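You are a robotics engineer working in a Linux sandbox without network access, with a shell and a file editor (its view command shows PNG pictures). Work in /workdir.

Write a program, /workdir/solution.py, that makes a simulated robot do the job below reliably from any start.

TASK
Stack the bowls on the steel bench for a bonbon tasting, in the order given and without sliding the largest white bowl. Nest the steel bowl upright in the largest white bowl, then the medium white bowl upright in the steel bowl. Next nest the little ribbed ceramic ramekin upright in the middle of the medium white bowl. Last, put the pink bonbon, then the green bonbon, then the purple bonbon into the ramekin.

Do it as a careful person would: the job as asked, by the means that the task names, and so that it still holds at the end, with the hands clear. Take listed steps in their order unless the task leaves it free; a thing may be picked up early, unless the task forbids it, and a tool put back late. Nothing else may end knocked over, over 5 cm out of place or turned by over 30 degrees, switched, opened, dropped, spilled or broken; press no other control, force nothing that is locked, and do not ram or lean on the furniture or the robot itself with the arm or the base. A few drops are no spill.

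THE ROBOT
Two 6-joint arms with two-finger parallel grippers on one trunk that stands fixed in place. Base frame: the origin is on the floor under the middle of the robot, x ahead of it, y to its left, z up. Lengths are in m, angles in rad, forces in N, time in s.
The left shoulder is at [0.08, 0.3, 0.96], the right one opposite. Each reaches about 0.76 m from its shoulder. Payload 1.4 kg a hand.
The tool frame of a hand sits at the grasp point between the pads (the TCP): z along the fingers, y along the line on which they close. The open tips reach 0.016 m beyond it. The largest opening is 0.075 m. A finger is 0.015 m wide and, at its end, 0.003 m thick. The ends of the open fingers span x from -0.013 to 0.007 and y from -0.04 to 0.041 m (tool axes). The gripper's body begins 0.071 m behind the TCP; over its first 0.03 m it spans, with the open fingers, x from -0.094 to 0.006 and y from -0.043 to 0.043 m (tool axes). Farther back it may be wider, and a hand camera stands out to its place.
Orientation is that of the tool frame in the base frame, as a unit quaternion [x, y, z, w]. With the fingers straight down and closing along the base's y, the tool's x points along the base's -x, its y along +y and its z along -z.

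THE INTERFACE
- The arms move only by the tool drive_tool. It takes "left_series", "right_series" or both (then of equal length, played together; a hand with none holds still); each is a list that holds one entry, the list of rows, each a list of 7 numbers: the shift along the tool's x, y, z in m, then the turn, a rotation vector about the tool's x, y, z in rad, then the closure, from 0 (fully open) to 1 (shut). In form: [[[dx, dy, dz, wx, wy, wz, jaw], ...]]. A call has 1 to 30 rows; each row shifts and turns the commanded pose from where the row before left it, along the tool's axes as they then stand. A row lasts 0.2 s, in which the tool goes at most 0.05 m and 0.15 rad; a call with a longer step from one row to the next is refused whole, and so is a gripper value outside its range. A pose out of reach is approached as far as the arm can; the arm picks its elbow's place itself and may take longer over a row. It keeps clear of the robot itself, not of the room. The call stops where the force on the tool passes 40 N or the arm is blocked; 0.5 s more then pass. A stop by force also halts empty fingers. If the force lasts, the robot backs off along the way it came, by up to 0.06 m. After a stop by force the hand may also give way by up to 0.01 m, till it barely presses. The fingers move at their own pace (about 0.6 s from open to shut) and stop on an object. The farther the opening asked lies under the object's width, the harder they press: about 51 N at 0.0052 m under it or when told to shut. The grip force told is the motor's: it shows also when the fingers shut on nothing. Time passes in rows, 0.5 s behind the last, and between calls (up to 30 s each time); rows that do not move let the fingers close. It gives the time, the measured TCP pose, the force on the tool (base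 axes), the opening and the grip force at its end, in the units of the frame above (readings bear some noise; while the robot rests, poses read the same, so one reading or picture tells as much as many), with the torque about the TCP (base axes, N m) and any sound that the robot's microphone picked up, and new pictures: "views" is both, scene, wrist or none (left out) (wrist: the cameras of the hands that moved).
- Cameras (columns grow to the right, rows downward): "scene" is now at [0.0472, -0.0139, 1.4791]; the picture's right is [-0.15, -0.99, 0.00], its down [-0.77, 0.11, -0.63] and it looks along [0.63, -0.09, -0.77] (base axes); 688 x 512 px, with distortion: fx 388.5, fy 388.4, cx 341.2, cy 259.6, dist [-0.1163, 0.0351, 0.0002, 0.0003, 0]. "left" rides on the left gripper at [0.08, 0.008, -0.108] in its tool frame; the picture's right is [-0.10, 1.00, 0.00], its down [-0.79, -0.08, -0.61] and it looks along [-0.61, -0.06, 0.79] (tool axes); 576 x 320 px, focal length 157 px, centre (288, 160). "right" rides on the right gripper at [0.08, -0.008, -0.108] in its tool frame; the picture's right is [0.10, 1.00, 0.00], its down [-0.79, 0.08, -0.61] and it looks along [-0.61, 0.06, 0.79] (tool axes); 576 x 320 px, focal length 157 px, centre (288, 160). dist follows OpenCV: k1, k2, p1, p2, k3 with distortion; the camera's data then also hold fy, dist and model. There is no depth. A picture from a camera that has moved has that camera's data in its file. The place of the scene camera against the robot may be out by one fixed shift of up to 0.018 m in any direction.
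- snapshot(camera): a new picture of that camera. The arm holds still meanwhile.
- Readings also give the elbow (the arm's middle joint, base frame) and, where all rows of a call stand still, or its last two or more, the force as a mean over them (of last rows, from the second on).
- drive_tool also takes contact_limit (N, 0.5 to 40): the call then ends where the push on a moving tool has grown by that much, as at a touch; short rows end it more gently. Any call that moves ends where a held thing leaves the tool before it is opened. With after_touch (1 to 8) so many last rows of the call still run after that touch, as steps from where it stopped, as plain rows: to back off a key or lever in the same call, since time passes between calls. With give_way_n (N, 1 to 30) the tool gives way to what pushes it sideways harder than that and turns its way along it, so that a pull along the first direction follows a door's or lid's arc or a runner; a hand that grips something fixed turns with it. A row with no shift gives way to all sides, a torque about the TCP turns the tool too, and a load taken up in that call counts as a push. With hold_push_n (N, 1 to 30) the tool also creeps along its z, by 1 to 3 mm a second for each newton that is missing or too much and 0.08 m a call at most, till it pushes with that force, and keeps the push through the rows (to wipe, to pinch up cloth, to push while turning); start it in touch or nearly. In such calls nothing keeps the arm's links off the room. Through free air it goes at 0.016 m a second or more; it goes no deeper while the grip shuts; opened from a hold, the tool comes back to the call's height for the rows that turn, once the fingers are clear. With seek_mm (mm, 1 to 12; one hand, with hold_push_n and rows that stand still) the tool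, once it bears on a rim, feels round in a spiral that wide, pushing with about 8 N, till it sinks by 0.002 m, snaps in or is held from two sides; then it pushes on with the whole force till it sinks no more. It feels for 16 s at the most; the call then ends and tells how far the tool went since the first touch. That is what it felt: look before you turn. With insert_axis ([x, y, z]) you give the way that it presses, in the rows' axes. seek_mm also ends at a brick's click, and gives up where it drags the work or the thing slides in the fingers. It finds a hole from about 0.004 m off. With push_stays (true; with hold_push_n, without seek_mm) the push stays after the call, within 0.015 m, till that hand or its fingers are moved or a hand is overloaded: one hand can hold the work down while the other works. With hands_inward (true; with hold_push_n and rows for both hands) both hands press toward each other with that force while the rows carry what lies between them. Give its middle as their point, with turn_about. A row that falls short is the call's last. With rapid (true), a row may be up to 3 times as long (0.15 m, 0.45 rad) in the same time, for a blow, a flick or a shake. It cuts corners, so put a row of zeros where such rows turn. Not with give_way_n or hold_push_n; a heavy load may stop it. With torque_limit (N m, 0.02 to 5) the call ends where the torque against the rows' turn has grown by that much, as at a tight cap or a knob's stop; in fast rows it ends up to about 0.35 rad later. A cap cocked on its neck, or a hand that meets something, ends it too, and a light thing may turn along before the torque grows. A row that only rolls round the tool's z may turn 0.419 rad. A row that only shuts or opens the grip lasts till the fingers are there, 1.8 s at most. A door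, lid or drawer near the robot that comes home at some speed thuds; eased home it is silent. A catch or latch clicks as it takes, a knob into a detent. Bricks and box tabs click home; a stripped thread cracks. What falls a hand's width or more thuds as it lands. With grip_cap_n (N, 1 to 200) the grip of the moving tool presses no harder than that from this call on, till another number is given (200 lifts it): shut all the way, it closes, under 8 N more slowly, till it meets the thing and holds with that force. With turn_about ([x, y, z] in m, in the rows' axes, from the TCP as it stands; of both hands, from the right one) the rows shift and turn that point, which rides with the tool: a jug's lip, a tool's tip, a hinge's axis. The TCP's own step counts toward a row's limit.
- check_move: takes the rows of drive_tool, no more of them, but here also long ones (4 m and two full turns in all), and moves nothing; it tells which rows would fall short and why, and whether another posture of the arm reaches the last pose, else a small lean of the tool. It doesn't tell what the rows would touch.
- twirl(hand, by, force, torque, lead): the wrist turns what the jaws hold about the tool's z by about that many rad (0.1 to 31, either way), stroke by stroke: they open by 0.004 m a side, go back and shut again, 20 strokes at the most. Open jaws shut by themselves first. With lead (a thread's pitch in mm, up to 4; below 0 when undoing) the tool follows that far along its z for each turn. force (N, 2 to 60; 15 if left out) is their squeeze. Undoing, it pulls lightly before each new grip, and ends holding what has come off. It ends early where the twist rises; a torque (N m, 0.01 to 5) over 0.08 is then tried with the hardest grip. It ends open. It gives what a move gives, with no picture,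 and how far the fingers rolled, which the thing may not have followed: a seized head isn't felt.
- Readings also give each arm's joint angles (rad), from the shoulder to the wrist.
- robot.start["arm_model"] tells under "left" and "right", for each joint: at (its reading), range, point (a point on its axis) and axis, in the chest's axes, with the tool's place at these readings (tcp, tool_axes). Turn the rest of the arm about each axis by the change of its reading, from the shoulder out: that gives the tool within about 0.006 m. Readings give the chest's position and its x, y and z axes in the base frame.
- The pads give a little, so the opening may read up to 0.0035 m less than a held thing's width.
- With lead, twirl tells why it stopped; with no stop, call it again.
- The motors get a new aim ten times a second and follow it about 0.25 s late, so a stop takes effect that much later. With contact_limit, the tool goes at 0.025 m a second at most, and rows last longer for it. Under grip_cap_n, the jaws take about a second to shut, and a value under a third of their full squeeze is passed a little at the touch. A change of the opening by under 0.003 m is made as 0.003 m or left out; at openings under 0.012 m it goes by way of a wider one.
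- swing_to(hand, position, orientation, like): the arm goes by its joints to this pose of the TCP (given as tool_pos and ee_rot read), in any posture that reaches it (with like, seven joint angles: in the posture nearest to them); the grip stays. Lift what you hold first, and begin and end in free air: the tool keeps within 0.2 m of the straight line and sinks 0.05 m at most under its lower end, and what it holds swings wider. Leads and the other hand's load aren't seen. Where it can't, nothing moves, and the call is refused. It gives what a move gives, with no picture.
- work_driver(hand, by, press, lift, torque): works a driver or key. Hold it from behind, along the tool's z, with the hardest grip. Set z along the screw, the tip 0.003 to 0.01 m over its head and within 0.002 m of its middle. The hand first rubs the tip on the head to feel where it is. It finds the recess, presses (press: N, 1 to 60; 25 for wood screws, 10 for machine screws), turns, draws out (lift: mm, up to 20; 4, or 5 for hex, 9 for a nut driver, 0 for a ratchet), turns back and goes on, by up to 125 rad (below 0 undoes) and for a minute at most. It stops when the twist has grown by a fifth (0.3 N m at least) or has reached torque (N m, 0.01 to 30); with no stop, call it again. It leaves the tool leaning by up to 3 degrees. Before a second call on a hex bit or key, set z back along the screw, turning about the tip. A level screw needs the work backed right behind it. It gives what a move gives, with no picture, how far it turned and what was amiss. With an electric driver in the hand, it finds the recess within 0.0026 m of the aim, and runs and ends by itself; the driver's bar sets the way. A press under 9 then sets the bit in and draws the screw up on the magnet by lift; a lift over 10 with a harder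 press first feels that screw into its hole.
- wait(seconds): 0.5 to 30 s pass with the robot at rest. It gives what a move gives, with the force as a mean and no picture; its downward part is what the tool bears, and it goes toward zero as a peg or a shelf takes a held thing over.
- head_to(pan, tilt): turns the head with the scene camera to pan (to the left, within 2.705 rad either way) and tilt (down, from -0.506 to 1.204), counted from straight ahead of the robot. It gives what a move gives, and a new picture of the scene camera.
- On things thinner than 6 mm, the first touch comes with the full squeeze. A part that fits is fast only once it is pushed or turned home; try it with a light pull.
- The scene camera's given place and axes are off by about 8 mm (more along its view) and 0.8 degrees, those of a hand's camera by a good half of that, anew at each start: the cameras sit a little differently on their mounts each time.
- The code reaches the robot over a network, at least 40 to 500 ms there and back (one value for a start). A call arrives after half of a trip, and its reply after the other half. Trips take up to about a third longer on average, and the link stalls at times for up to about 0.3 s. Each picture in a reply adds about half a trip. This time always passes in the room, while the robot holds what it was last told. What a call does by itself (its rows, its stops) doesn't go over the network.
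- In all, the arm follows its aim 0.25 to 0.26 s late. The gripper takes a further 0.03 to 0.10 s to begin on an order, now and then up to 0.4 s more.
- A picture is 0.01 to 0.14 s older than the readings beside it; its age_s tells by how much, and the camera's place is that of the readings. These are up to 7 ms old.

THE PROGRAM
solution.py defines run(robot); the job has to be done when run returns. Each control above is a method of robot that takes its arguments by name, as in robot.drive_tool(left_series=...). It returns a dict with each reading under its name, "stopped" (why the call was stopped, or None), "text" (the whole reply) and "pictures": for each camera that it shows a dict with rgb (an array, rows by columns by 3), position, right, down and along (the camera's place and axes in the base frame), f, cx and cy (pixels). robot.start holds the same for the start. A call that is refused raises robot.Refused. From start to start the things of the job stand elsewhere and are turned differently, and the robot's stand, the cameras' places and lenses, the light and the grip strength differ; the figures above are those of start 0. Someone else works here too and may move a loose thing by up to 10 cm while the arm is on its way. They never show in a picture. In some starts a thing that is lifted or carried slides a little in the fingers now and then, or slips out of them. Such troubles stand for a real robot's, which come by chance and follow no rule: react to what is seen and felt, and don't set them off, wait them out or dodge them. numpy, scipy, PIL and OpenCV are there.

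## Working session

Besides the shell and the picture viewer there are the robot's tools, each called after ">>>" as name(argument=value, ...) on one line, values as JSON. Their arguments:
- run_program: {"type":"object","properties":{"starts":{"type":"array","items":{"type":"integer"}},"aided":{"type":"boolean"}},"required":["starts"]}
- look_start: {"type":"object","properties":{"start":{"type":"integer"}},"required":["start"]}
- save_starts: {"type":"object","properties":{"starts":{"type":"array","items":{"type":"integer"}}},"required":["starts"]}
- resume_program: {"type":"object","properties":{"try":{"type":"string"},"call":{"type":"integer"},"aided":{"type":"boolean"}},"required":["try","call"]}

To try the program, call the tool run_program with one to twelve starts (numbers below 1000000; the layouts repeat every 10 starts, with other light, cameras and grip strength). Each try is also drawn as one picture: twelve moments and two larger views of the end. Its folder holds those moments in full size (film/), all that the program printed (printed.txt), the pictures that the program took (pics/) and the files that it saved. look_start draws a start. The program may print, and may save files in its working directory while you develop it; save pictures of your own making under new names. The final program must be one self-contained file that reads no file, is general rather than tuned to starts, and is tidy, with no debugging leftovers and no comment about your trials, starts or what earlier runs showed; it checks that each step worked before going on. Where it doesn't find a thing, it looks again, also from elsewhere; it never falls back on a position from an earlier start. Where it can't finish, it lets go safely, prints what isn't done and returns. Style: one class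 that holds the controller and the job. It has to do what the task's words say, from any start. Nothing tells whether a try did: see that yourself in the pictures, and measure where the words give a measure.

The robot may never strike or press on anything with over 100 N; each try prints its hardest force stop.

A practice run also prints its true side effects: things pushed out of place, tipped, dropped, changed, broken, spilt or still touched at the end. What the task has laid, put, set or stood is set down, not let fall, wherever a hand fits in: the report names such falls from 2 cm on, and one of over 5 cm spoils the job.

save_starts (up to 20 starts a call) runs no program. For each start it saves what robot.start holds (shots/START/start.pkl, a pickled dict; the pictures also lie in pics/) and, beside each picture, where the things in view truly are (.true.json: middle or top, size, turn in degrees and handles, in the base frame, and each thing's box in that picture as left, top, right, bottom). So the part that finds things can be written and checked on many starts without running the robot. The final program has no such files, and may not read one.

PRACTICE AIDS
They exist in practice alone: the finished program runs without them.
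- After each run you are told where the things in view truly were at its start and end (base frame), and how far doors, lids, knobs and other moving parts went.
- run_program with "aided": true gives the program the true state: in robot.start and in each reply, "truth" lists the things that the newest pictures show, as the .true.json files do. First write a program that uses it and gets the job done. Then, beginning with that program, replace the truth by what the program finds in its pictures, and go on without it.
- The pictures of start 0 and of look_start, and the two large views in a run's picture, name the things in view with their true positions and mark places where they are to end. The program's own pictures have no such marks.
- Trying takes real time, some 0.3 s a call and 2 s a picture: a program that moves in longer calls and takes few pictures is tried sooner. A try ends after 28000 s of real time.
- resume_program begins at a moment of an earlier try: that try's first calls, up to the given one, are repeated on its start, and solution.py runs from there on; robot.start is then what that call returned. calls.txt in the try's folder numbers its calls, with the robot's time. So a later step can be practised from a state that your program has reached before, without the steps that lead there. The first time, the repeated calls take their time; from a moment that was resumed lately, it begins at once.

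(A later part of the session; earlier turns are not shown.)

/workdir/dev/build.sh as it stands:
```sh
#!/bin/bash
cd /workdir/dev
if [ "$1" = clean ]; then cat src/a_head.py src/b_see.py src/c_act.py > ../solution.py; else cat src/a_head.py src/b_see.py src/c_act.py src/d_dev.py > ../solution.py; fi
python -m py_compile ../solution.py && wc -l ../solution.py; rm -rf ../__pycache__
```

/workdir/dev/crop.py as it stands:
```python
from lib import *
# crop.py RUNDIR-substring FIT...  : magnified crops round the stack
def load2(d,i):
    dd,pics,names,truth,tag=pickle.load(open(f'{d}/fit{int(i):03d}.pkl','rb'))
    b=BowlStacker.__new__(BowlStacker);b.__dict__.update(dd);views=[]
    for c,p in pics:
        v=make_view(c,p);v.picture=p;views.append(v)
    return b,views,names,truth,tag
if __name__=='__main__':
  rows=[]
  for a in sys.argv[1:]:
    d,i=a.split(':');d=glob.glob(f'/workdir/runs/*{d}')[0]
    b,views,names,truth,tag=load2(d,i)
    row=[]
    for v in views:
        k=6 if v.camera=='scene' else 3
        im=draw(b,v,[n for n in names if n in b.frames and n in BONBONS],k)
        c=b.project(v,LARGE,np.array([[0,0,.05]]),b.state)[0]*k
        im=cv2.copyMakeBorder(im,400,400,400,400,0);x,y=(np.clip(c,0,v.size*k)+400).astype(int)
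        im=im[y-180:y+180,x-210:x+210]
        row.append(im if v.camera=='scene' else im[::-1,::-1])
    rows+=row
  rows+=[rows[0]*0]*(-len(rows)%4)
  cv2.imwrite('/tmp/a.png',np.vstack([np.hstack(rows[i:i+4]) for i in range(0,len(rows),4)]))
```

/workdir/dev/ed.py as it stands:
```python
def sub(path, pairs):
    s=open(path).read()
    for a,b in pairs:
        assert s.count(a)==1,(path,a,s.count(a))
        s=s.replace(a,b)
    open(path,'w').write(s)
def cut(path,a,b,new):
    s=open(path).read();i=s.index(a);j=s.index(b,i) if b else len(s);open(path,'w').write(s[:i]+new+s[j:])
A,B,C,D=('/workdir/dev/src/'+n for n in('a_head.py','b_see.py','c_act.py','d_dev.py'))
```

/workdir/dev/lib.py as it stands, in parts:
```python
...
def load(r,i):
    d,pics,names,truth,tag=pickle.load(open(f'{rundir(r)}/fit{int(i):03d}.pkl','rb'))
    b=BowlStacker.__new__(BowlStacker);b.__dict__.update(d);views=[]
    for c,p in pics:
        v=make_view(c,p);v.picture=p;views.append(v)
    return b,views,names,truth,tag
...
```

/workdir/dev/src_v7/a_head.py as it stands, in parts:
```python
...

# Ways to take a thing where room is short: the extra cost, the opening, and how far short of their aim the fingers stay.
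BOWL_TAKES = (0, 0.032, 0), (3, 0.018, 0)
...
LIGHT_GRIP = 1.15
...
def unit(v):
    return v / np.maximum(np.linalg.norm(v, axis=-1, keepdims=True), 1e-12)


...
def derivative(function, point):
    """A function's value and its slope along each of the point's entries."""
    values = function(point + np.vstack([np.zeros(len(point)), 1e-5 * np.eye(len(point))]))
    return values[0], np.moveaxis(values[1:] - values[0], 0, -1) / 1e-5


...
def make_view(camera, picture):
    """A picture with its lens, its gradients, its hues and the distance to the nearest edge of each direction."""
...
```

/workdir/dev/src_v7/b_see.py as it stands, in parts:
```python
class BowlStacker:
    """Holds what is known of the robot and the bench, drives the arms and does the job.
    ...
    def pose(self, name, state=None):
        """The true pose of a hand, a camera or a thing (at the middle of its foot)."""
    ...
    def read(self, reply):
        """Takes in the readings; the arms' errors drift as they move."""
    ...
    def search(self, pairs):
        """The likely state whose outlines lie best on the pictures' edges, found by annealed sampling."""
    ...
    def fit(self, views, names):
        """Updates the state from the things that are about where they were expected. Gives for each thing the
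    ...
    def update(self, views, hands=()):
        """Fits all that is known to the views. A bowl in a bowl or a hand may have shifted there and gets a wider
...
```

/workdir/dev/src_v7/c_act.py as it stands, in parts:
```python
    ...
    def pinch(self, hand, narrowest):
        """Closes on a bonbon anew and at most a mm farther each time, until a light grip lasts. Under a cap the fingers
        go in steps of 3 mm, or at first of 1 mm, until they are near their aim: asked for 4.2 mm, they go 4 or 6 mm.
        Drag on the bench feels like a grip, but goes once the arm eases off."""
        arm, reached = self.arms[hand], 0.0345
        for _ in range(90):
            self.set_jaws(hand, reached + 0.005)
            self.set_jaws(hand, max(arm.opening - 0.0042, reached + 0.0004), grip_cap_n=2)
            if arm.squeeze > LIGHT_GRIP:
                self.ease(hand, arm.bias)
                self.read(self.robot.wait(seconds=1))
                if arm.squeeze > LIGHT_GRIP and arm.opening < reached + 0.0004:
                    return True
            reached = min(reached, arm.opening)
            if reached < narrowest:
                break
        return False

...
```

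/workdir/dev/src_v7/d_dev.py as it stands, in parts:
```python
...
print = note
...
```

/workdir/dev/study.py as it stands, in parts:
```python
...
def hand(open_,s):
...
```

View /workdir/runs/036_start31/film.png

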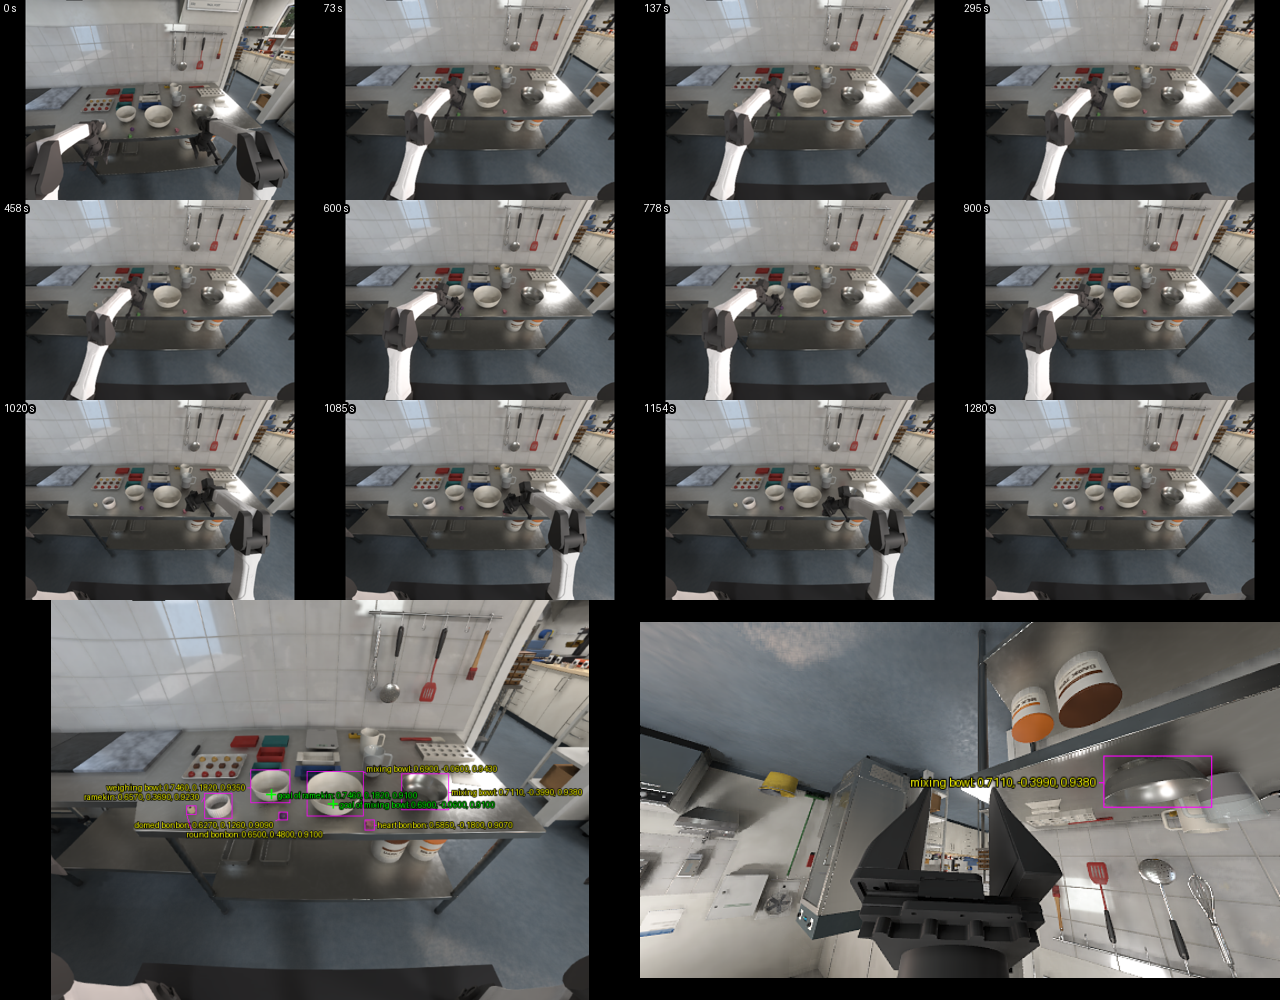

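```bash
cd /workdir/dev; cat t_survey.py | head -30; cat look.py | head -30; cat > tz.py <<'E'
from t_survey import *
import re
for st in range(30,40):
    d=f'/workdir/runs/{int(sys.argv[1]):03d}_start{st}'
    lines=open(d+'/dev.txt').read().split('\n'); hand=name=None
    for i,l in enumerate(lines):
        m=re.search(r'TAKE (\w+) (\w+ \w+)',l)
        if m: hand,name=m.groups()
        if 'CLOSED IN' in l and 'bonbon' in name:
            k=int(re.search(r'fit(\d+)',lines[i-1]).group(1))
            D,pics,names,T,tag=pickle.load(open(d+f'/fit{k:03d}.pkl','rb'))
            b=BowlStacker.__new__(BowlStacker); b.__dict__.update(D)
            b.update([make_view(c,p) for c,p in pics])
            a=unit(b.pose(hand)[:3,2]*[1,1,0])
            f=lambda s: np.stack([b.pose(hand,s)[...,2,3], (b.pose(hand,s)[...,:3,3]-b.pose(name,s)[...,:3,3])@a],-1)
            v,J=derivative(f,b.state); C=J@b.covariance@J.T
            res=next((x for x in lines[i:i+60] if 'PINCHED' in x),'')
            print(st,hand[0],name[:3],l.split('IN')[1],'sz %.1f sa %.1f da/dz %.2f'%(C[0,0]**.5*1e3,C[1,1]**.5*1e3,C[0,1]/C[0,0]),res.split('PINCHED')[-1],flush=True)
E
timeout 550 python tz.py 34
```

```text
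from lib import *
def tname(o):
    n=o['name']
    if n=='mixing bowl': return LARGE if o['size'][0]>.19 else STEEL
    if o['centre'][0]>.77 and 'bonbon' in n: return None
    return {'weighing bowl':MEDIUM,'ramekin':RAMEKIN,'heart bonbon':PINK,'pointed bonbon':GREEN,'domed bonbon':PURPLE}.get(n)
if __name__=='__main__':
  for i in range(int(sys.argv[1]),int(sys.argv[2])):
    s=pickle.load(open(f'../shots/{i}/start.pkl','rb'));T={tname(o):o for o in json.load(open(glob.glob(f'../shots/{i}/pics/*scene*.true.json')[0]))['things']}
    b=BowlStacker(SimpleNamespace(start=s));t=time.time();v=make_view('scene',s['pictures']['scene'])
    b.find_missing([v],b.find_on_bench);b.find_strays(v);V=b.update([v])
    off=b.place_of(LARGE)[:2]-T[LARGE]['centre'][:2] if LARGE in b.frames else 0
    out=f'{i:2d} {time.time()-t:.1f}s g{v.grain:.2f} st{len(b.strays)}'
    for n in SHAPES:
        out+=f' | {n[:3]} '+(('%3.0f %3.0f'%tuple((b.place_of(n)[:2]-T[n]['centre'][:2]-off*(n!=LARGE))*1e3) if n in T else '  ?   ?')+' %.2f'%V[n].support if n in b.frames else ' -- missing ' if n in T else ' -- (hidden)')
    print(out)
from crop import *
# look.py RUN:FIT[n] ... scene crop + hand view, as the program had them (n: no marks)
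rows=[]
for a in sys.argv[1:]:
    d,i=a.split(':');d=glob.glob(f'/workdir/runs/*{d}')[0]
    b,views,names,truth,tag=load2(d,i.rstrip('npb'))
    if 'p' not in i and 'n' not in i: b.update(views)
    im=pair(b,views,[] if 'n' in i else [n for n in names if n in b.frames],'b' in i)
    im=(255*(im/255)**.7).astype(np.uint8);cv2.putText(im,a,(3,24),0,.8,(0,255,255),2);rows.append(cv2.resize(im,None,fx=.7,fy=.7,interpolation=cv2.INTER_AREA))
cv2.imwrite('/tmp/a.png',np.vstack(rows))
30 r pin  along 1.1 side -1.0 up 1.3 sz 0.7 sa 1.7 da/dz -0.66  True 27.4 F 2.5
30 l gre  along -0.6 side 1.2 up -1.1 sz 1.3 sa 2.1 da/dz -0.51  True 27.9 F 5.7
30 l pur  along 0.5 side -0.1 up 0.0 sz 1.5 sa 2.2 da/dz -0.94  True 27.7 F 1.2
31 r pin  along 0.6 side -1.0 up 4.2 sz 1.0 sa 2.3 da/dz -0.65  True 27.2 F 1.4
31 l gre  along 0.2 side -0.9 up -1.9 sz 1.1 sa 2.4 da/dz -0.73  True 29.2 F 1.7
31 r gre  along 1.8 side -1.2 up -0.7 sz 0.7 sa 2.1 da/dz -0.28  True 26.9 F 2.8
31 l pur  along 1.4 side 1.1 up -0.9 sz 0.9 sa 1.6 da/dz -0.92  True 27.9 F 2.0
32 r pin  along -1.1 side -1.7 up 1.2 sz 0.9 sa 2.0 da/dz -0.89  True 27.9 F 1.8
32 l gre  along -0.4 side 1.3 up -0.3 sz 0.8 sa 2.3 da/dz -0.96  True 26.8 F 2.1
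32 r pur  along 1.1 side -1.4 up -0.7 sz 0.6 sa 1.6 da/dz -0.69  True 27.7 F 1.3
33 r pin  along 1.0 side -1.8 up -0.1 sz 0.9 sa 2.2 da/dz -0.41  True 28.7 F 2.6
33 l gre  along -0.9 side -0.1 up -0.7 sz 1.2 sa 3.2 da/dz -0.93  True 27.6 F 1.5
33 l gre  along -1.8 side -0.8 up -2.2 sz 1.8 sa 4.4 da/dz -1.33  True 27.3 F 2.3
33 r pur  along -1.4 side -0.6 up -0.3 sz 0.8 sa 1.8 da/dz -0.81  False 24.8 F 0.0
33 l pur  along 1.4 side 1.3 up 0.8 sz 1.9 sa 2.2 da/dz -0.63  False 25.9 F 1.0
33 l pur  along -1.2 side 0.5 up 0.6 sz 1.8 sa 2.2 da/dz -0.61  True 28.7 F 1.3
33 r pur  along 1.3 side -0.5 up -0.2 sz 0.8 sa 1.9 da/dz -0.88  False 23.4 F 0.6
33 r pur  along -1.2 side -0.5 up 1.1 sz 0.8 sa 1.9 da/dz -0.88  False 20.6 F 0.0
33 r pur  along 1.1 side -1.5 up -0.5 sz 0.8 sa 1.8 da/dz -0.79  True 26.9 F 1.3
33 r pur  along 0.5 side -1.2 up -0.4 sz 0.8 sa 1.8 da/dz -0.68  False 17.1 F 1.0
33 r pur  along 1.0 side -1.7 up 0.1 sz 0.8 sa 1.9 da/dz -0.84  False 14.0 F 0.1
33 r pur  along -1.7 side -0.6 up -0.1 sz 0.8 sa 1.7 da/dz -0.69  False 14.7 F 0.1
33 r pur  along -1.1 side 0.6 up 0.3 sz 0.8 sa 2.0 da/dz -0.81  True 27.6 F 2.4
34 r pin  along 0.3 side -0.6 up 0.7 sz 1.0 sa 2.1 da/dz -0.33  True 28.6 F 1.3
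34 r gre  along 1.1 side -0.2 up 2.0 sz 0.9 sa 2.1 da/dz -0.85  True 27.9 F 1.5
34 r pur  along -0.8 side 0.9 up -0.7 sz 0.7 sa 2.0 da/dz -0.23  True 28.1 F 3.1
35 r pin  along 1.5 side -0.6 up 1.7 sz 0.7 sa 2.1 da/dz -0.50  True 30.4 F 1.9
35 l gre  along -0.6 side -0.4 up -2.1 sz 1.4 sa 3.2 da/dz -0.96  True 26.2 F 4.9
35 r gre  along 0.8 side -0.8 up -1.2 sz 0.7 sa 1.9 da/dz -0.27  True 27.6 F 2.1
35 l pur  along -0.4 side 0.9 up -1.3 sz 1.3 sa 2.3 da/dz -1.01  False 25.2 F 0.1
35 l pur  along 0.2 side 1.2 up -1.4 sz 1.6 sa 2.7 da/dz -0.78  False 25.5 F 1.0
35 l pur  along -0.8 side 1.0 up -1.1 sz 1.7 sa 2.9 da/dz -0.81  False 25.9 F 0.3
35 l pur  along -0.0 side 0.2 up -1.6 sz 1.8 sa 2.9 da/dz -0.75  False 21.3 F 0.8
35 l pur  along -0.4 side 1.3 up -0.4 sz 1.6 sa 3.1 da/dz -1.00  False 21.3 F 0.8
35 l pur  along 0.2 side 1.2 up -1.9 sz 1.7 sa 2.9 da/dz -0.71  True 25.5 F 2.8
35 r pur  along 0.9 side -0.2 up -0.7 sz 0.6 sa 1.9 da/dz -0.68  True 27.6 F 1.4
36 r pin  along 0.1 side -1.2 up -3.6 sz 1.0 sa 2.1 da/dz -0.68  False 20.3 F 0.1
36 r pin  along -0.1 side 0.3 up -1.1 sz 1.1 sa 2.5 da/dz -0.62  False 20.9 F 0.1
37 r pin  along 0.2 side -0.3 up 1.0 sz 0.9 sa 1.9 da/dz -0.74  True 27.9 F 2.6
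37 l gre  along -2.1 side 0.6 up -0.8 sz 1.1 sa 3.0 da/dz -1.18  True 27.5 F 2.7
37 l pur  along 0.4 side 2.3 up 1.7 sz 1.5 sa 2.2 da/dz -0.80  False 25.9 F 0.1
37 l pur  along 0.3 side 2.0 up 1.7 sz 1.6 sa 2.4 da/dz -0.89  True 25.9 F 4.0
38 r pin  along -0.1 side -0.6 up -0.0 sz 1.1 sa 2.4 da/dz -0.61  True 28.9 F 1.7
38 l gre  along 1.4 side 1.6 up -2.0 sz 1.7 sa 4.0 da/dz -1.01  True 26.6 F 5.9
38 r gre  along 1.2 side -0.3 up -1.7 sz 0.7 sa 2.0 da/dz -0.37  True 26.6 F 2.6
38 l pur  along 1.0 side -0.9 up -1.2 sz 1.4 sa 2.4 da/dz -1.00  True 28.5 F 2.2
38 l pur  along 1.8 side 1.3 up -0.8 sz 1.4 sa 2.8 da/dz -1.18  True 28.1 F 2.0
38 r pur  along 1.3 side 0.5 up -1.3 sz 0.7 sa 1.9 da/dz -0.58  True 26.3 F 4.5
39 r pin  along 0.8 side 0.1 up 0.6 sz 0.7 sa 1.5 da/dz -0.60  True 30.3 F 2.3
39 l gre  along -0.3 side 0.6 up -1.7 sz 1.2 sa 2.9 da/dz -1.14  True 29.2 F 2.1
39 r gre  along -0.7 side -0.9 up -2.2 sz 0.7 sa 1.9 da/dz -0.39  True 28.1 F 5.1
39 r gre  along -1.2 side 0.3 up -2.3 sz 0.7 sa 1.9 da/dz -0.27  True 28.1 F 5.1
39 r pur  along -1.1 side -0.7 up -0.2 sz 0.8 sa 1.6 da/dz -0.84  True 26.6 F 4.9
```

```bash
cd /workdir/dev; python - <<'E'
from ed import *
sub(A,[("# Ways to take a thing where room is short: the extra cost, the opening, and how far short of their aim the fingers stay.",
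"# Ways to take a thing where room is short: the extra cost, the opening, and how far the fingers stay behind their aim.")])
sub(C,[("if arm.squeeze > LIGHT_GRIP and arm.opening < reached + 0.0004:","if arm.squeeze > LIGHT_GRIP and arm.opening < 0.0315:")])
E
awk 'length>120{print FILENAME": "FNR}' src/[abc]_*.py; ./build.sh; cat summ.py | head -50
```

```text
1491 ../solution.py
import sys,re,glob
# summ.py RUN [starts]: the course of each try in short
for d in sorted(glob.glob(f'/workdir/runs/{int(sys.argv[1]):03d}_start*'),key=lambda d:int(d.split('start')[1])):
    s=d.split('start')[1]
    if sys.argv[2:] and s not in sys.argv[2:]: continue
    out=f'S{s}:';lar=None;last='';fit=0
    for l in open(d+'/dev.txt'):
        l=l.rstrip();m=re.search(r'fit(\d+)',l)
        if m: fit=int(m[1])
        m=re.search(r'lar \[ *(\S+) +(\S+?) *\]',l)
        if m:
            p=(float(m[1]),float(m[2]))
            if lar and abs(p[0]-lar[0])+abs(p[1]-lar[1])>2.5: out+=f' LAR{p[0]-lar[0]:+.0f}{p[1]-lar[1]:+.0f}@f{fit}';lar=p
            lar=lar or p
        if m:=re.search(r'TAKE (.)\S+ (...).* pitch (\d+) gape (\S+)',l): out+=f' | f{fit+1} {m[2]}.{m[1]}{m[3]}'+('n' if m[4] in('0.037','0.018') else '')
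        elif m:=re.search(r'(?:jaws .|PINCHED) (0.0|True|False)(?: ->)? (\S+) F (\S+)',l): out+=f' o{m[2]}'+(f'/{m[3]}' if m[1]!='0.0' else '')
        elif m:=re.search(r'LAY .* \[',l): out+=' >bench'
        elif m:=re.search(r'release cost \S+ at \[.* (\S+) *\] tilt (\d+)',l): last=f' h{float(m[1]):.0f}t{m[2]}'
        elif 'let go, moved' in l: out+=last;last=''
        elif 'PEER' in l: out+=' PEER'+l.split('PEER')[1][:9].replace(' ','')
        elif '!!' in l:
            if 'swing' not in l: out+=' !!'+l.split()[1]+(' SLIP' if 'left the tool' in l else ' '+l[-60:])
        elif not l.startswith('[') and 'left the tool' not in l: out+=' {'+l[:70].replace('Not seen where expected','unseen').replace(' bonbon','').replace('hand ','')+'}'
    print(out)
```

>>> run_program(starts=[40,41,42,43,44,45,46,47,48,49], aided=true)

```text
start 40: the program ran to its end; ended at 486 s after 373 calls; force stops 0; side effects: none; picture: runs/037_start40/film.png
truly, at the start (base frame, m): mixing bowl middle [0.594, -0.348, 0.938], turned 139.0 degrees; mixing bowl middle [0.581, -0.038, 0.943], turned -171.0 degrees; weighing bowl middle [0.64, 0.16, 0.935], turned 0.0 degrees; ramekin middle [0.61, 0.351, 0.923], turned 132.0 degrees; heart bonbon middle [0.544, -0.197, 0.907], turned -180.0 degrees; pointed bonbon middle [0.531, 0.236, 0.912], turned -146.0 degrees; domed bonbon middle [0.517, 0.135, 0.909], turned -129.0 degrees; round bonbon middle [0.6, 0.48, 0.91], turned 0.0 degrees; domed bonbon middle [0.829, 0.385, 0.913], turned -100.0 degrees; open gift box middle [0.84, 0.23, 0.916], turned -90.0 degrees
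truly, at the end (base frame, m): mixing bowl middle [0.581, -0.04, 0.945], turned 167.0 degrees; mixing bowl middle [0.579, -0.039, 0.943], turned -172.0 degrees; weighing bowl middle [0.582, -0.04, 0.949], turned -36.0 degrees; ramekin middle [0.583, -0.04, 0.944], turned 113.0 degrees; heart bonbon middle [0.589, -0.02, 0.936], turned -174.0 degrees; pointed bonbon middle [0.602, -0.052, 0.941], turned -133.0 degrees; domed bonbon middle [0.571, -0.051, 0.939], turned 5.0 degrees; round bonbon middle [0.6, 0.48, 0.91], turned 0.0 degrees

start 41: the program ran to its end; ended at 697 s after 485 calls; force stops 0; side effects: none; picture: runs/037_start41/film.png
truly, at the start (base frame, m): mixing bowl middle [0.711, -0.399, 0.938], turned -163.0 degrees; mixing bowl middle [0.69, -0.06, 0.943], turned 0.0 degrees; weighing bowl middle [0.746, 0.182, 0.935], turned 87.0 degrees; ramekin middle [0.657, 0.369, 0.923], turned -126.0 degrees; heart bonbon middle [0.59, -0.182, 0.907], turned 0.0 degrees; pointed bonbon middle [0.566, 0.141, 0.912], turned -48.0 degrees; domed bonbon middle [0.627, 0.132, 0.909], turned 29.0 degrees; round bonbon middle [0.65, 0.48, 0.91], turned 0.0 degrees
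truly, at the end (base frame, m): mixing bowl middle [0.688, -0.066, 0.945], turned -134.0 degrees; mixing bowl middle [0.687, -0.06, 0.943], turned -1.0 degrees; weighing bowl middle [0.687, -0.061, 0.949], turned 82.0 degrees; ramekin middle [0.688, -0.062, 0.944], turned -139.0 degrees; heart bonbon middle [0.702, -0.04, 0.939], turned -116.0 degrees; pointed bonbon middle [0.705, -0.071, 0.939], turned -60.0 degrees; domed bonbon middle [0.674, -0.074, 0.939], turned 17.0 degrees; round bonbon middle [0.65, 0.48, 0.91], turned 0.0 degrees

start 42: the program ran to its end; ended at 1203 s after 985 calls; force stops 0; side effects: none; picture: runs/037_start42/film.png
truly, at the start (base frame, m): mixing bowl middle [0.687, -0.357, 0.938], turned 92.0 degrees; mixing bowl middle [0.64, -0.06, 0.943], turned 0.0 degrees; weighing bowl middle [0.685, 0.137, 0.935], turned -83.0 degrees; ramekin middle [0.565, 0.283, 0.923], turned 87.0 degrees; heart bonbon middle [0.515, -0.287, 0.907], turned -93.0 degrees; pointed bonbon middle [0.516, 0.179, 0.912], turned 179.0 degrees; domed bonbon middle [0.527, 0.072, 0.909], turned 162.0 degrees; round bonbon middle [0.6, 0.48, 0.91], turned 0.0 degrees; domed bonbon middle [0.829, 0.385, 0.913], turned -100.0 degrees; open gift box middle [0.84, 0.23, 0.916], turned -90.0 degrees
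truly, at the end (base frame, m): mixing bowl middle [0.639, -0.06, 0.945], turned 115.0 degrees; mixing bowl middle [0.64, -0.06, 0.943], turned 0.0 degrees; weighing bowl middle [0.641, -0.058, 0.949], turned -108.0 degrees; ramekin middle [0.641, -0.058, 0.944], turned 109.0 degrees; heart bonbon middle [0.656, -0.065, 0.936], turned -120.0 degrees; pointed bonbon middle [0.645, -0.032, 0.946], turned -117.0 degrees; domed bonbon middle [0.625, -0.057, 0.938], turned 133.0 degrees; round bonbon middle [0.6, 0.48, 0.91], turned 0.0 degrees

start 43: the program ran to its end; ended at 513 s after 394 calls; force stops 0; side effects: none; picture: runs/037_start43/film.png
truly, at the start (base frame, m): mixing bowl middle [0.675, -0.392, 0.938], turned 83.0 degrees; mixing bowl middle [0.584, -0.062, 0.943], turned 102.0 degrees; weighing bowl middle [0.64, 0.16, 0.935], turned 0.0 degrees; ramekin middle [0.587, 0.397, 0.923], turned -20.0 degrees; heart bonbon middle [0.601, -0.262, 0.907], turned 163.0 degrees; pointed bonbon middle [0.599, 0.286, 0.912], turned 10.0 degrees; domed bonbon middle [0.518, 0.139, 0.909], turned 81.0 degrees; round bonbon middle [0.6, 0.48, 0.91], turned 0.0 degrees; domed bonbon middle [0.829, 0.385, 0.913], turned -100.0 degrees
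truly, at the end (base frame, m): mixing bowl middle [0.586, -0.06, 0.945], turned 118.0 degrees; mixing bowl middle [0.582, -0.062, 0.943], turned 102.0 degrees; weighing bowl middle [0.585, -0.058, 0.949], turned -32.0 degrees; ramekin middle [0.584, -0.058, 0.944], turned -51.0 degrees; heart bonbon middle [0.589, -0.036, 0.936], turned 176.0 degrees; pointed bonbon middle [0.603, -0.069, 0.941], turned 9.0 degrees; domed bonbon middle [0.57, -0.065, 0.938], turned 146.0 degrees; round bonbon middle [0.6, 0.48, 0.91], turned 0.0 degrees

start 44: the program ran to its end; ended at 615 s after 476 calls; force stops 0; side effects: none; picture: runs/037_start44/film.png
truly, at the start (base frame, m): mixing bowl middle [0.625, -0.5, 0.938], turned 163.0 degrees; mixing bowl middle [0.64, -0.16, 0.943], turned 0.0 degrees; weighing bowl middle [0.668, 0.123, 0.935], turned 118.0 degrees; ramekin middle [0.7, 0.347, 0.923], turned -85.0 degrees; heart bonbon middle [0.521, -0.322, 0.907], turned 30.0 degrees; pointed bonbon middle [0.526, 0.072, 0.912], turned 126.0 degrees; domed bonbon middle [0.616, -0.02, 0.909], turned 172.0 degrees; domed bonbon middle [0.829, 0.285, 0.913], turned -100.0 degrees; domed bonbon middle [0.828, 0.347, 0.913], turned -105.0 degrees; domed bonbon middle [0.826, 0.411, 0.913], turned -92.0 degrees
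truly, at the end (base frame, m): mixing bowl middle [0.638, -0.161, 0.945], turned -161.0 degrees; mixing bowl middle [0.638, -0.161, 0.943], turned -1.0 degrees; weighing bowl middle [0.637, -0.163, 0.949], turned 121.0 degrees; ramekin middle [0.637, -0.163, 0.944], turned -132.0 degrees; heart bonbon middle [0.652, -0.175, 0.936], turned -67.0 degrees; pointed bonbon middle [0.639, -0.148, 0.947], turned 112.0 degrees; domed bonbon middle [0.62, -0.169, 0.938], turned -168.0 degrees

start 45: the program ran to its end; ended at 1400 s after 1038 calls; force stops 0; side effects: none; picture: runs/037_start45/film.png
truly, at the start (base frame, m): mixing bowl middle [0.582, -0.401, 0.938], turned -88.0 degrees; mixing bowl middle [0.64, -0.11, 0.943], turned 0.0 degrees; weighing bowl middle [0.67, 0.11, 0.935], turned -167.0 degrees; ramekin middle [0.678, 0.277, 0.923], turned 56.0 degrees; heart bonbon middle [0.531, -0.272, 0.907], turned 165.0 degrees; pointed bonbon middle [0.545, 0.321, 0.912], turned 10.0 degrees; domed bonbon middle [0.533, 0.119, 0.909], turned -101.0 degrees; round bonbon middle [0.6, 0.43, 0.91], turned 0.0 degrees; domed bonbon middle [0.829, 0.335, 0.913], turned -100.0 degrees; domed bonbon middle [0.828, 0.397, 0.913], turned -105.0 degrees
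truly, at the end (base frame, m): mixing bowl middle [0.641, -0.109, 0.945], turned -54.0 degrees; mixing bowl middle [0.638, -0.11, 0.943], turned -1.0 degrees; weighing bowl middle [0.639, -0.107, 0.949], turned -164.0 degrees; ramekin middle [0.64, -0.107, 0.944], turned 62.0 degrees; heart bonbon middle [0.643, -0.093, 0.936], turned 141.0 degrees; pointed bonbon middle [0.534, 0.275, 0.912], turned 12.0 degrees; domed bonbon middle [0.533, 0.119, 0.909], turned -101.0 degrees; round bonbon middle [0.6, 0.43, 0.91], turned 0.0 degrees

start 46: the program ran to its end; ended at 629 s after 324 calls; force stops 0; side effects: weigh bowl tipped; picture: runs/037_start46/film.png
truly, at the start (base frame, m): mixing bowl middle [0.677, -0.273, 0.938], turned -109.0 degrees; mixing bowl middle [0.64, -0.01, 0.943], turned 0.0 degrees; weighing bowl middle [0.67, 0.207, 0.935], turned 66.0 degrees; ramekin middle [0.61, 0.399, 0.923], turned 179.0 degrees; heart bonbon middle [0.633, -0.135, 0.907], turned 0.0 degrees; pointed bonbon middle [0.513, 0.17, 0.912], turned 179.0 degrees; domed bonbon middle [0.525, 0.124, 0.909], turned -177.0 degrees; round bonbon middle [0.6, 0.53, 0.91], turned 0.0 degrees; open gift box middle [0.84, 0.28, 0.916], turned -90.0 degrees
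truly, at the end (base frame, m): mixing bowl middle [0.647, -0.028, 0.945], turned -92.0 degrees; mixing bowl middle [0.642, -0.028, 0.943], turned -7.0 degrees; weighing bowl middle [0.698, 0.122, 0.954], turned 125.0 degrees; ramekin middle [0.641, -0.026, 0.937], turned 164.0 degrees; heart bonbon middle [0.633, -0.135, 0.907], turned 0.0 degrees; pointed bonbon middle [0.513, 0.17, 0.912], turned 179.0 degrees; domed bonbon middle [0.525, 0.124, 0.909], turned -177.0 degrees; round bonbon middle [0.6, 0.53, 0.91], turned 0.0 degrees

start 47: the program ran to its end; ended at 653 s after 399 calls; force stops 0; side effects: bonbon pistachio on the floor; bonbon pistachio was dropped, not set down; picture: runs/037_start47/film.png
truly, at the start (base frame, m): mixing bowl middle [0.707, -0.208, 0.938], turned -89.0 degrees; mixing bowl middle [0.69, -0.01, 0.943], turned 0.0 degrees; weighing bowl middle [0.722, 0.205, 0.935], turned -177.0 degrees; ramekin middle [0.74, 0.437, 0.923], turned -65.0 degrees; heart bonbon middle [0.575, -0.195, 0.907], turned 100.0 degrees; pointed bonbon middle [0.588, 0.367, 0.912], turned 32.0 degrees; domed bonbon middle [0.565, 0.123, 0.909], turned -16.0 degrees; round bonbon middle [0.65, 0.53, 0.91], turned 0.0 degrees
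truly, at the end (base frame, m): mixing bowl middle [0.691, -0.014, 0.945], turned -79.0 degrees; mixing bowl middle [0.69, -0.01, 0.943], turned 0.0 degrees; weighing bowl middle [0.689, -0.011, 0.949], turned 163.0 degrees; ramekin middle [0.689, -0.011, 0.944], turned -106.0 degrees; heart bonbon middle [0.702, -0.004, 0.936], turned 29.0 degrees; domed bonbon middle [0.565, 0.123, 0.909], turned -16.0 degrees

start 48: the program ran to its end; ended at 1387 s after 1018 calls; force stops 0; side effects: none; picture: runs/037_start48/film.png
truly, at the start (base frame, m): mixing bowl middle [0.722, -0.327, 0.938], turned -11.0 degrees; mixing bowl middle [0.647, -0.088, 0.943], turned 173.0 degrees; weighing bowl middle [0.713, 0.152, 0.935], turned -87.0 degrees; ramekin middle [0.682, 0.343, 0.923], turned 148.0 degrees; heart bonbon middle [0.562, -0.251, 0.907], turned -98.0 degrees; pointed bonbon middle [0.568, 0.348, 0.912], turned -4.0 degrees; domed bonbon middle [0.598, 0.166, 0.909], turned -124.0 degrees; round bonbon middle [0.65, 0.48, 0.91], turned 0.0 degrees
truly, at the end (base frame, m): mixing bowl middle [0.65, -0.09, 0.945], turned 3.0 degrees; mixing bowl middle [0.647, -0.088, 0.943], turned 173.0 degrees; weighing bowl middle [0.651, -0.085, 0.949], turned -109.0 degrees; ramekin middle [0.651, -0.084, 0.944], turned 129.0 degrees; heart bonbon middle [0.658, -0.066, 0.936], turned -114.0 degrees; pointed bonbon middle [0.665, -0.099, 0.947], turned -117.0 degrees; domed bonbon middle [0.633, -0.079, 0.938], turned -143.0 degrees; round bonbon middle [0.65, 0.48, 0.91], turned 0.0 degrees

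start 49: the program ran to its end; ended at 596 s after 459 calls; force stops 0; side effects: none; picture: runs/037_start49/film.png
truly, at the start (base frame, m): mixing bowl middle [0.648, -0.429, 0.938], turned -72.0 degrees; mixing bowl middle [0.64, -0.11, 0.943], turned 0.0 degrees; weighing bowl middle [0.64, 0.11, 0.935], turned 0.0 degrees; ramekin middle [0.567, 0.324, 0.923], turned 75.0 degrees; heart bonbon middle [0.524, -0.238, 0.907], turned 177.0 degrees; pointed bonbon middle [0.634, 0.218, 0.912], turned -79.0 degrees; domed bonbon middle [0.517, 0.081, 0.909], turned -146.0 degrees; round bonbon middle [0.6, 0.43, 0.91], turned 0.0 degrees; domed bonbon middle [0.829, 0.335, 0.913], turned -100.0 degrees; domed bonbon middle [0.828, 0.397, 0.913], turned -105.0 degrees
truly, at the end (base frame, m): mixing bowl middle [0.641, -0.107, 0.945], turned -42.0 degrees; mixing bowl middle [0.638, -0.11, 0.943], turned 0.0 degrees; weighing bowl middle [0.636, -0.109, 0.949], turned -11.0 degrees; ramekin middle [0.635, -0.108, 0.944], turned 25.0 degrees; heart bonbon middle [0.646, -0.088, 0.936], turned 158.0 degrees; pointed bonbon middle [0.65, -0.12, 0.941], turned 151.0 degrees; domed bonbon middle [0.621, -0.109, 0.938], turned 176.0 degrees; round bonbon middle [0.6, 0.43, 0.91], turned 0.0 degrees
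```

```bash
cd /workdir/dev; python summ.py 37
```

```text
S40: | f3 ste.r50 o2.4 h2t0 LAR-2-1@f10 | f12 med.l56 o4.0 h2t0 | f21 ram.l48 o6.4 !!111 SLIP | f26 ram.l48 o5.6 h6t0 | f34 pin.r48 o28.0/1.8 h4t0 | f42 gre.l36 o29.2/1.8 h7t14 | f50 pur.l32 o28.0/2.1 h29t14 {real 1291 cpu 65 robot 485}
S41: | f3 ste.r57 o2.4 h3t0 LAR-3+0@f10 | f12 med.l64 o5.1 h8t3 | f20 ram.l60 o5.8 {The ramekin cannot be set down there as it is held.} >bench h0t0 | f31 ram.l60 o6.5 h18t6 | f39 pin.r48 o27.2/2.9 h18t14 | f47 gre.l44 o27.5/2.7 >bench h0t0 | f55 gre.r48 o27.5/2.6 h30t14 | f63 pur.l36 o27.9/2.1 h34t28 {The purple is not seen where it was expected.} PEERin_bowls {real 1873 cpu 62 robot 697}
S42: | f3 ste.r53 o3.5 h1t0 | f12 med.l64 o4.3 h8t0 | f22 ram.l56 o7.4 h10t6 | f30 pin.r48 o26.9/1.9 h10t0 | f38 gre.r48 o25.0/0.1 {The right has no good grip on the green.} | f42 gre.r48 o25.0/0.0 {The right has no good grip on the green.} | f46 gre.r48 o24.6/0.0 {The right has no good grip on the green.} | f51 gre.r48 o21.1/0.1 {The right has no good grip on the green.} | f55 gre.r48 o25.0/0.6 {The right has no good grip on the green.} | f59 gre.r48 o21.5/0.2 {The right has no good grip on the green.} | f64 gre.r48 o23.8/2.6 h17t7 | f72 pur.r36 o25.4/0.0 {The right has no good grip on the purple.} | f76 pur.r36 o25.4/0.1 {The right has no good grip on the purple.} | f81 pur.r36 o25.0/0.1 {The right has no good grip on the purple.} | f86 pur.r36 o25.4/0.2 {The right has no good grip on the purple.} | f90 pur.r36 o26.9/1.5 h24t7 {The purple is not seen where it was expected.} PEERin_bowls {real 3221 cpu 122 robot 1203}
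S43: | f3 ste.r57 o5.0 h4t0 | f13 med.l64 o2.5 h3t0 | f21 ram.l52 o6.5 h10t0 | f29 pin.r48 o28.4/2.2 h4t0 | f37 gre.l40 o28.1/2.1 h14t14 | f45 pur.l28 o27.4/1.5 {The left does not hold the purple.} | f50 pur.l28 o27.7/1.9 h22t21 {The purple is not seen where it was expected.} PEERin_bowls {real 1362 cpu 71 robot 513}
S44: | f3 ste.r53 o2.6 h4t0 LAR-2-1@f10 | f12 med.l64 o5.5 h14t10 | f20 ram.l60 o6.1 >bench h2t0 | f28 ram.r48 o5.8 h2t0 | f36 pin.r48 o28.4/2.6 {The ramekin is not seen where it was expected.} PEERin_bowls PEERon_bench PEERon_bench >bench h4t0 {Not found: ramekin.} PEERin_bowls | f53 pin.r44 o28.1/1.6 h6t7 | f61 gre.r44 o27.0/2.1 h11t7 | f69 pur.r48 o29.3/1.5 h18t10 {The purple is not seen where it was expected.} PEERin_bowls {real 1723 cpu 80 robot 615}
S45: | f3 ste.r53 o4.6 h2t0 | f12 med.l64 o5.5 h0t0 LAR-2-1@f20 | f21 ram.l60 o7.0 h9t3 | f29 pin.r48 o30.6/1.9 h11t7 | f37 gre.l44 o25.1/0.0 {The left has no good grip on the green.} | f41 gre.l44 o21.1/0.5 {The left has no good grip on the green.} | f45 gre.l44 o16.9/0.1 {The left has no good grip on the green.} | f49 gre.l44 o24.7/0.0 {The left has no good grip on the green.} | f53 gre.l44 o21.3/0.0 {The left has no good grip on the green.} | f57 gre.l44 o16.5/0.1 {The left has no good grip on the green.} | f61 gre.l44 o24.9/0.1 {The left has no good grip on the green.} | f65 gre.l44 o24.5/0.0 {The left has no good grip on the green.} | f69 gre.l44 o24.7/0.0 {The left has no good grip on the green.} | f73 gre.l44 o21.5/0.1 {The left has no good grip on the green.} | f78 gre.l44 o25.3/0.0 {The left has no good grip on the green.} | f82 gre.l44 o21.5/0.1 {The left has no good grip on the green.} {Not done: the green is not in the ramekin.} {Not done: the purple is not in the ramekin.} {real 3570 cpu 101 robot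 1399}
S46: | f3 ste.r57 o4.7 h4t0 | f12 med.l64 o5.5 !!75 SLIP h4t0 PEERin_bowls PEERon_bench PEERon_bench {Not found: medium white bowl.} PEERin_bowls LAR-1-6@f24 | f25 ram.l56 o5.9 LAR+3-12@f30 h0t0 {The ramekin is not seen where it was expected.} PEERin_bowls PEERon_bench PEERon_bench | f41 med.l60 {The medium white bowl is not seen where it was expected.} PEERin_bowls PEERon_bench PEERon_bench {Not found: ramekin.} PEERin_bowls PEERon_bench PEERon_bench {Not found: ramekin.} PEERin_bowls PEERon_bench PEERon_bench {Not found: ramekin.} PEERin_bowls PEERon_bench PEERon_bench {Not found: ramekin.} PEERin_bowls PEERon_bench PEERon_bench {Not done: the ramekin is not in the medium white bowl.} {Not done: the pink is not in the ramekin.} {Not done: the green is not in the ramekin.} {Not done: the purple is not in the ramekin.} {real 2193 cpu 77 robot 629}
S47: | f3 ste.r57 o2.5 h5t0 | f12 med.l64 o2.5 h7t0 | f21 ram.l60 o6.8 h18t3 | f29 pin.r32 o27.4/1.3 h19t28 | f37 gre.l44 o27.4/1.9 >bench h0t0 !!267    !! 267 drive_tool None {'heard': 'thud, thud'} {The green is not seen where it was expected.} PEERin_bowls PEERon_bench PEERon_bench {Not found: green.} PEERin_bowls PEERon_bench PEERon_bench {Not found: green.} PEERin_bowls PEERon_bench PEERon_bench {Not found: green.} PEERin_bowls PEERon_bench PEERon_bench {Not found: green.} PEERin_bowls PEERon_bench PEERon_bench {Not done: the green is not in the ramekin.} {Not done: the purple is not in the ramekin.} {real 1707 cpu 57 robot 653}
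S48: | f3 ste.r57 o4.5 h2t0 | f12 med.l64 o4.2 h5t0 | f21 ram.l60 o6.2 h12t0 | f29 pin.r48 o29.1/1.4 h12t7 | f37 gre.l44 o28.0/2.0 >bench h0t0 | f45 gre.r44 o28.3/2.1 h19t14 | f53 pur.l32 o25.2/0.2 {The left has no good grip on the purple.} | f57 pur.l32 o26.6/1.3 {The left does not hold the purple.} | f62 pur.l32 o24.4/2.0 {The left does not hold the purple.} | f67 pur.l32 o25.2/0.1 {The left has no good grip on the purple.} | f71 pur.l32 o26.0/1.2 {The left does not hold the purple.} | f76 pur.l32 o23.2/1.2 {The left does not hold the purple.} | f81 pur.l32 o24.4/0.1 {The left has no good grip on the purple.} | f85 pur.l32 o24.9/0.0 {The left has no good grip on the purple.} | f89 pur.l32 o28.0/2.2 >bench h0t0 | f97 pur.r40 o28.0/2.2 h24t7 {The purple is not seen where it was expected.} PEERin_bowls {real 3682 cpu 115 robot 1386}
S49: | f3 ste.r50 o3.7 h2t0 | f12 med.r64 o3.2 h5t0 | f20 ram.l60 o6.5 >bench h0t0 | f28 ram.r48 o5.7 h3t0 | f36 pin.r48 o30.2/1.7 h3t0 | f44 gre.l44 o28.0/2.0 >bench h0t0 | f52 gre.r44 o28.8/1.8 h18t14 | f61 pur.r36 o26.7/1.2 h16t7 {The purple is not seen where it was expected.} PEERin_bowls {real 1590 cpu 71 robot 596}
```

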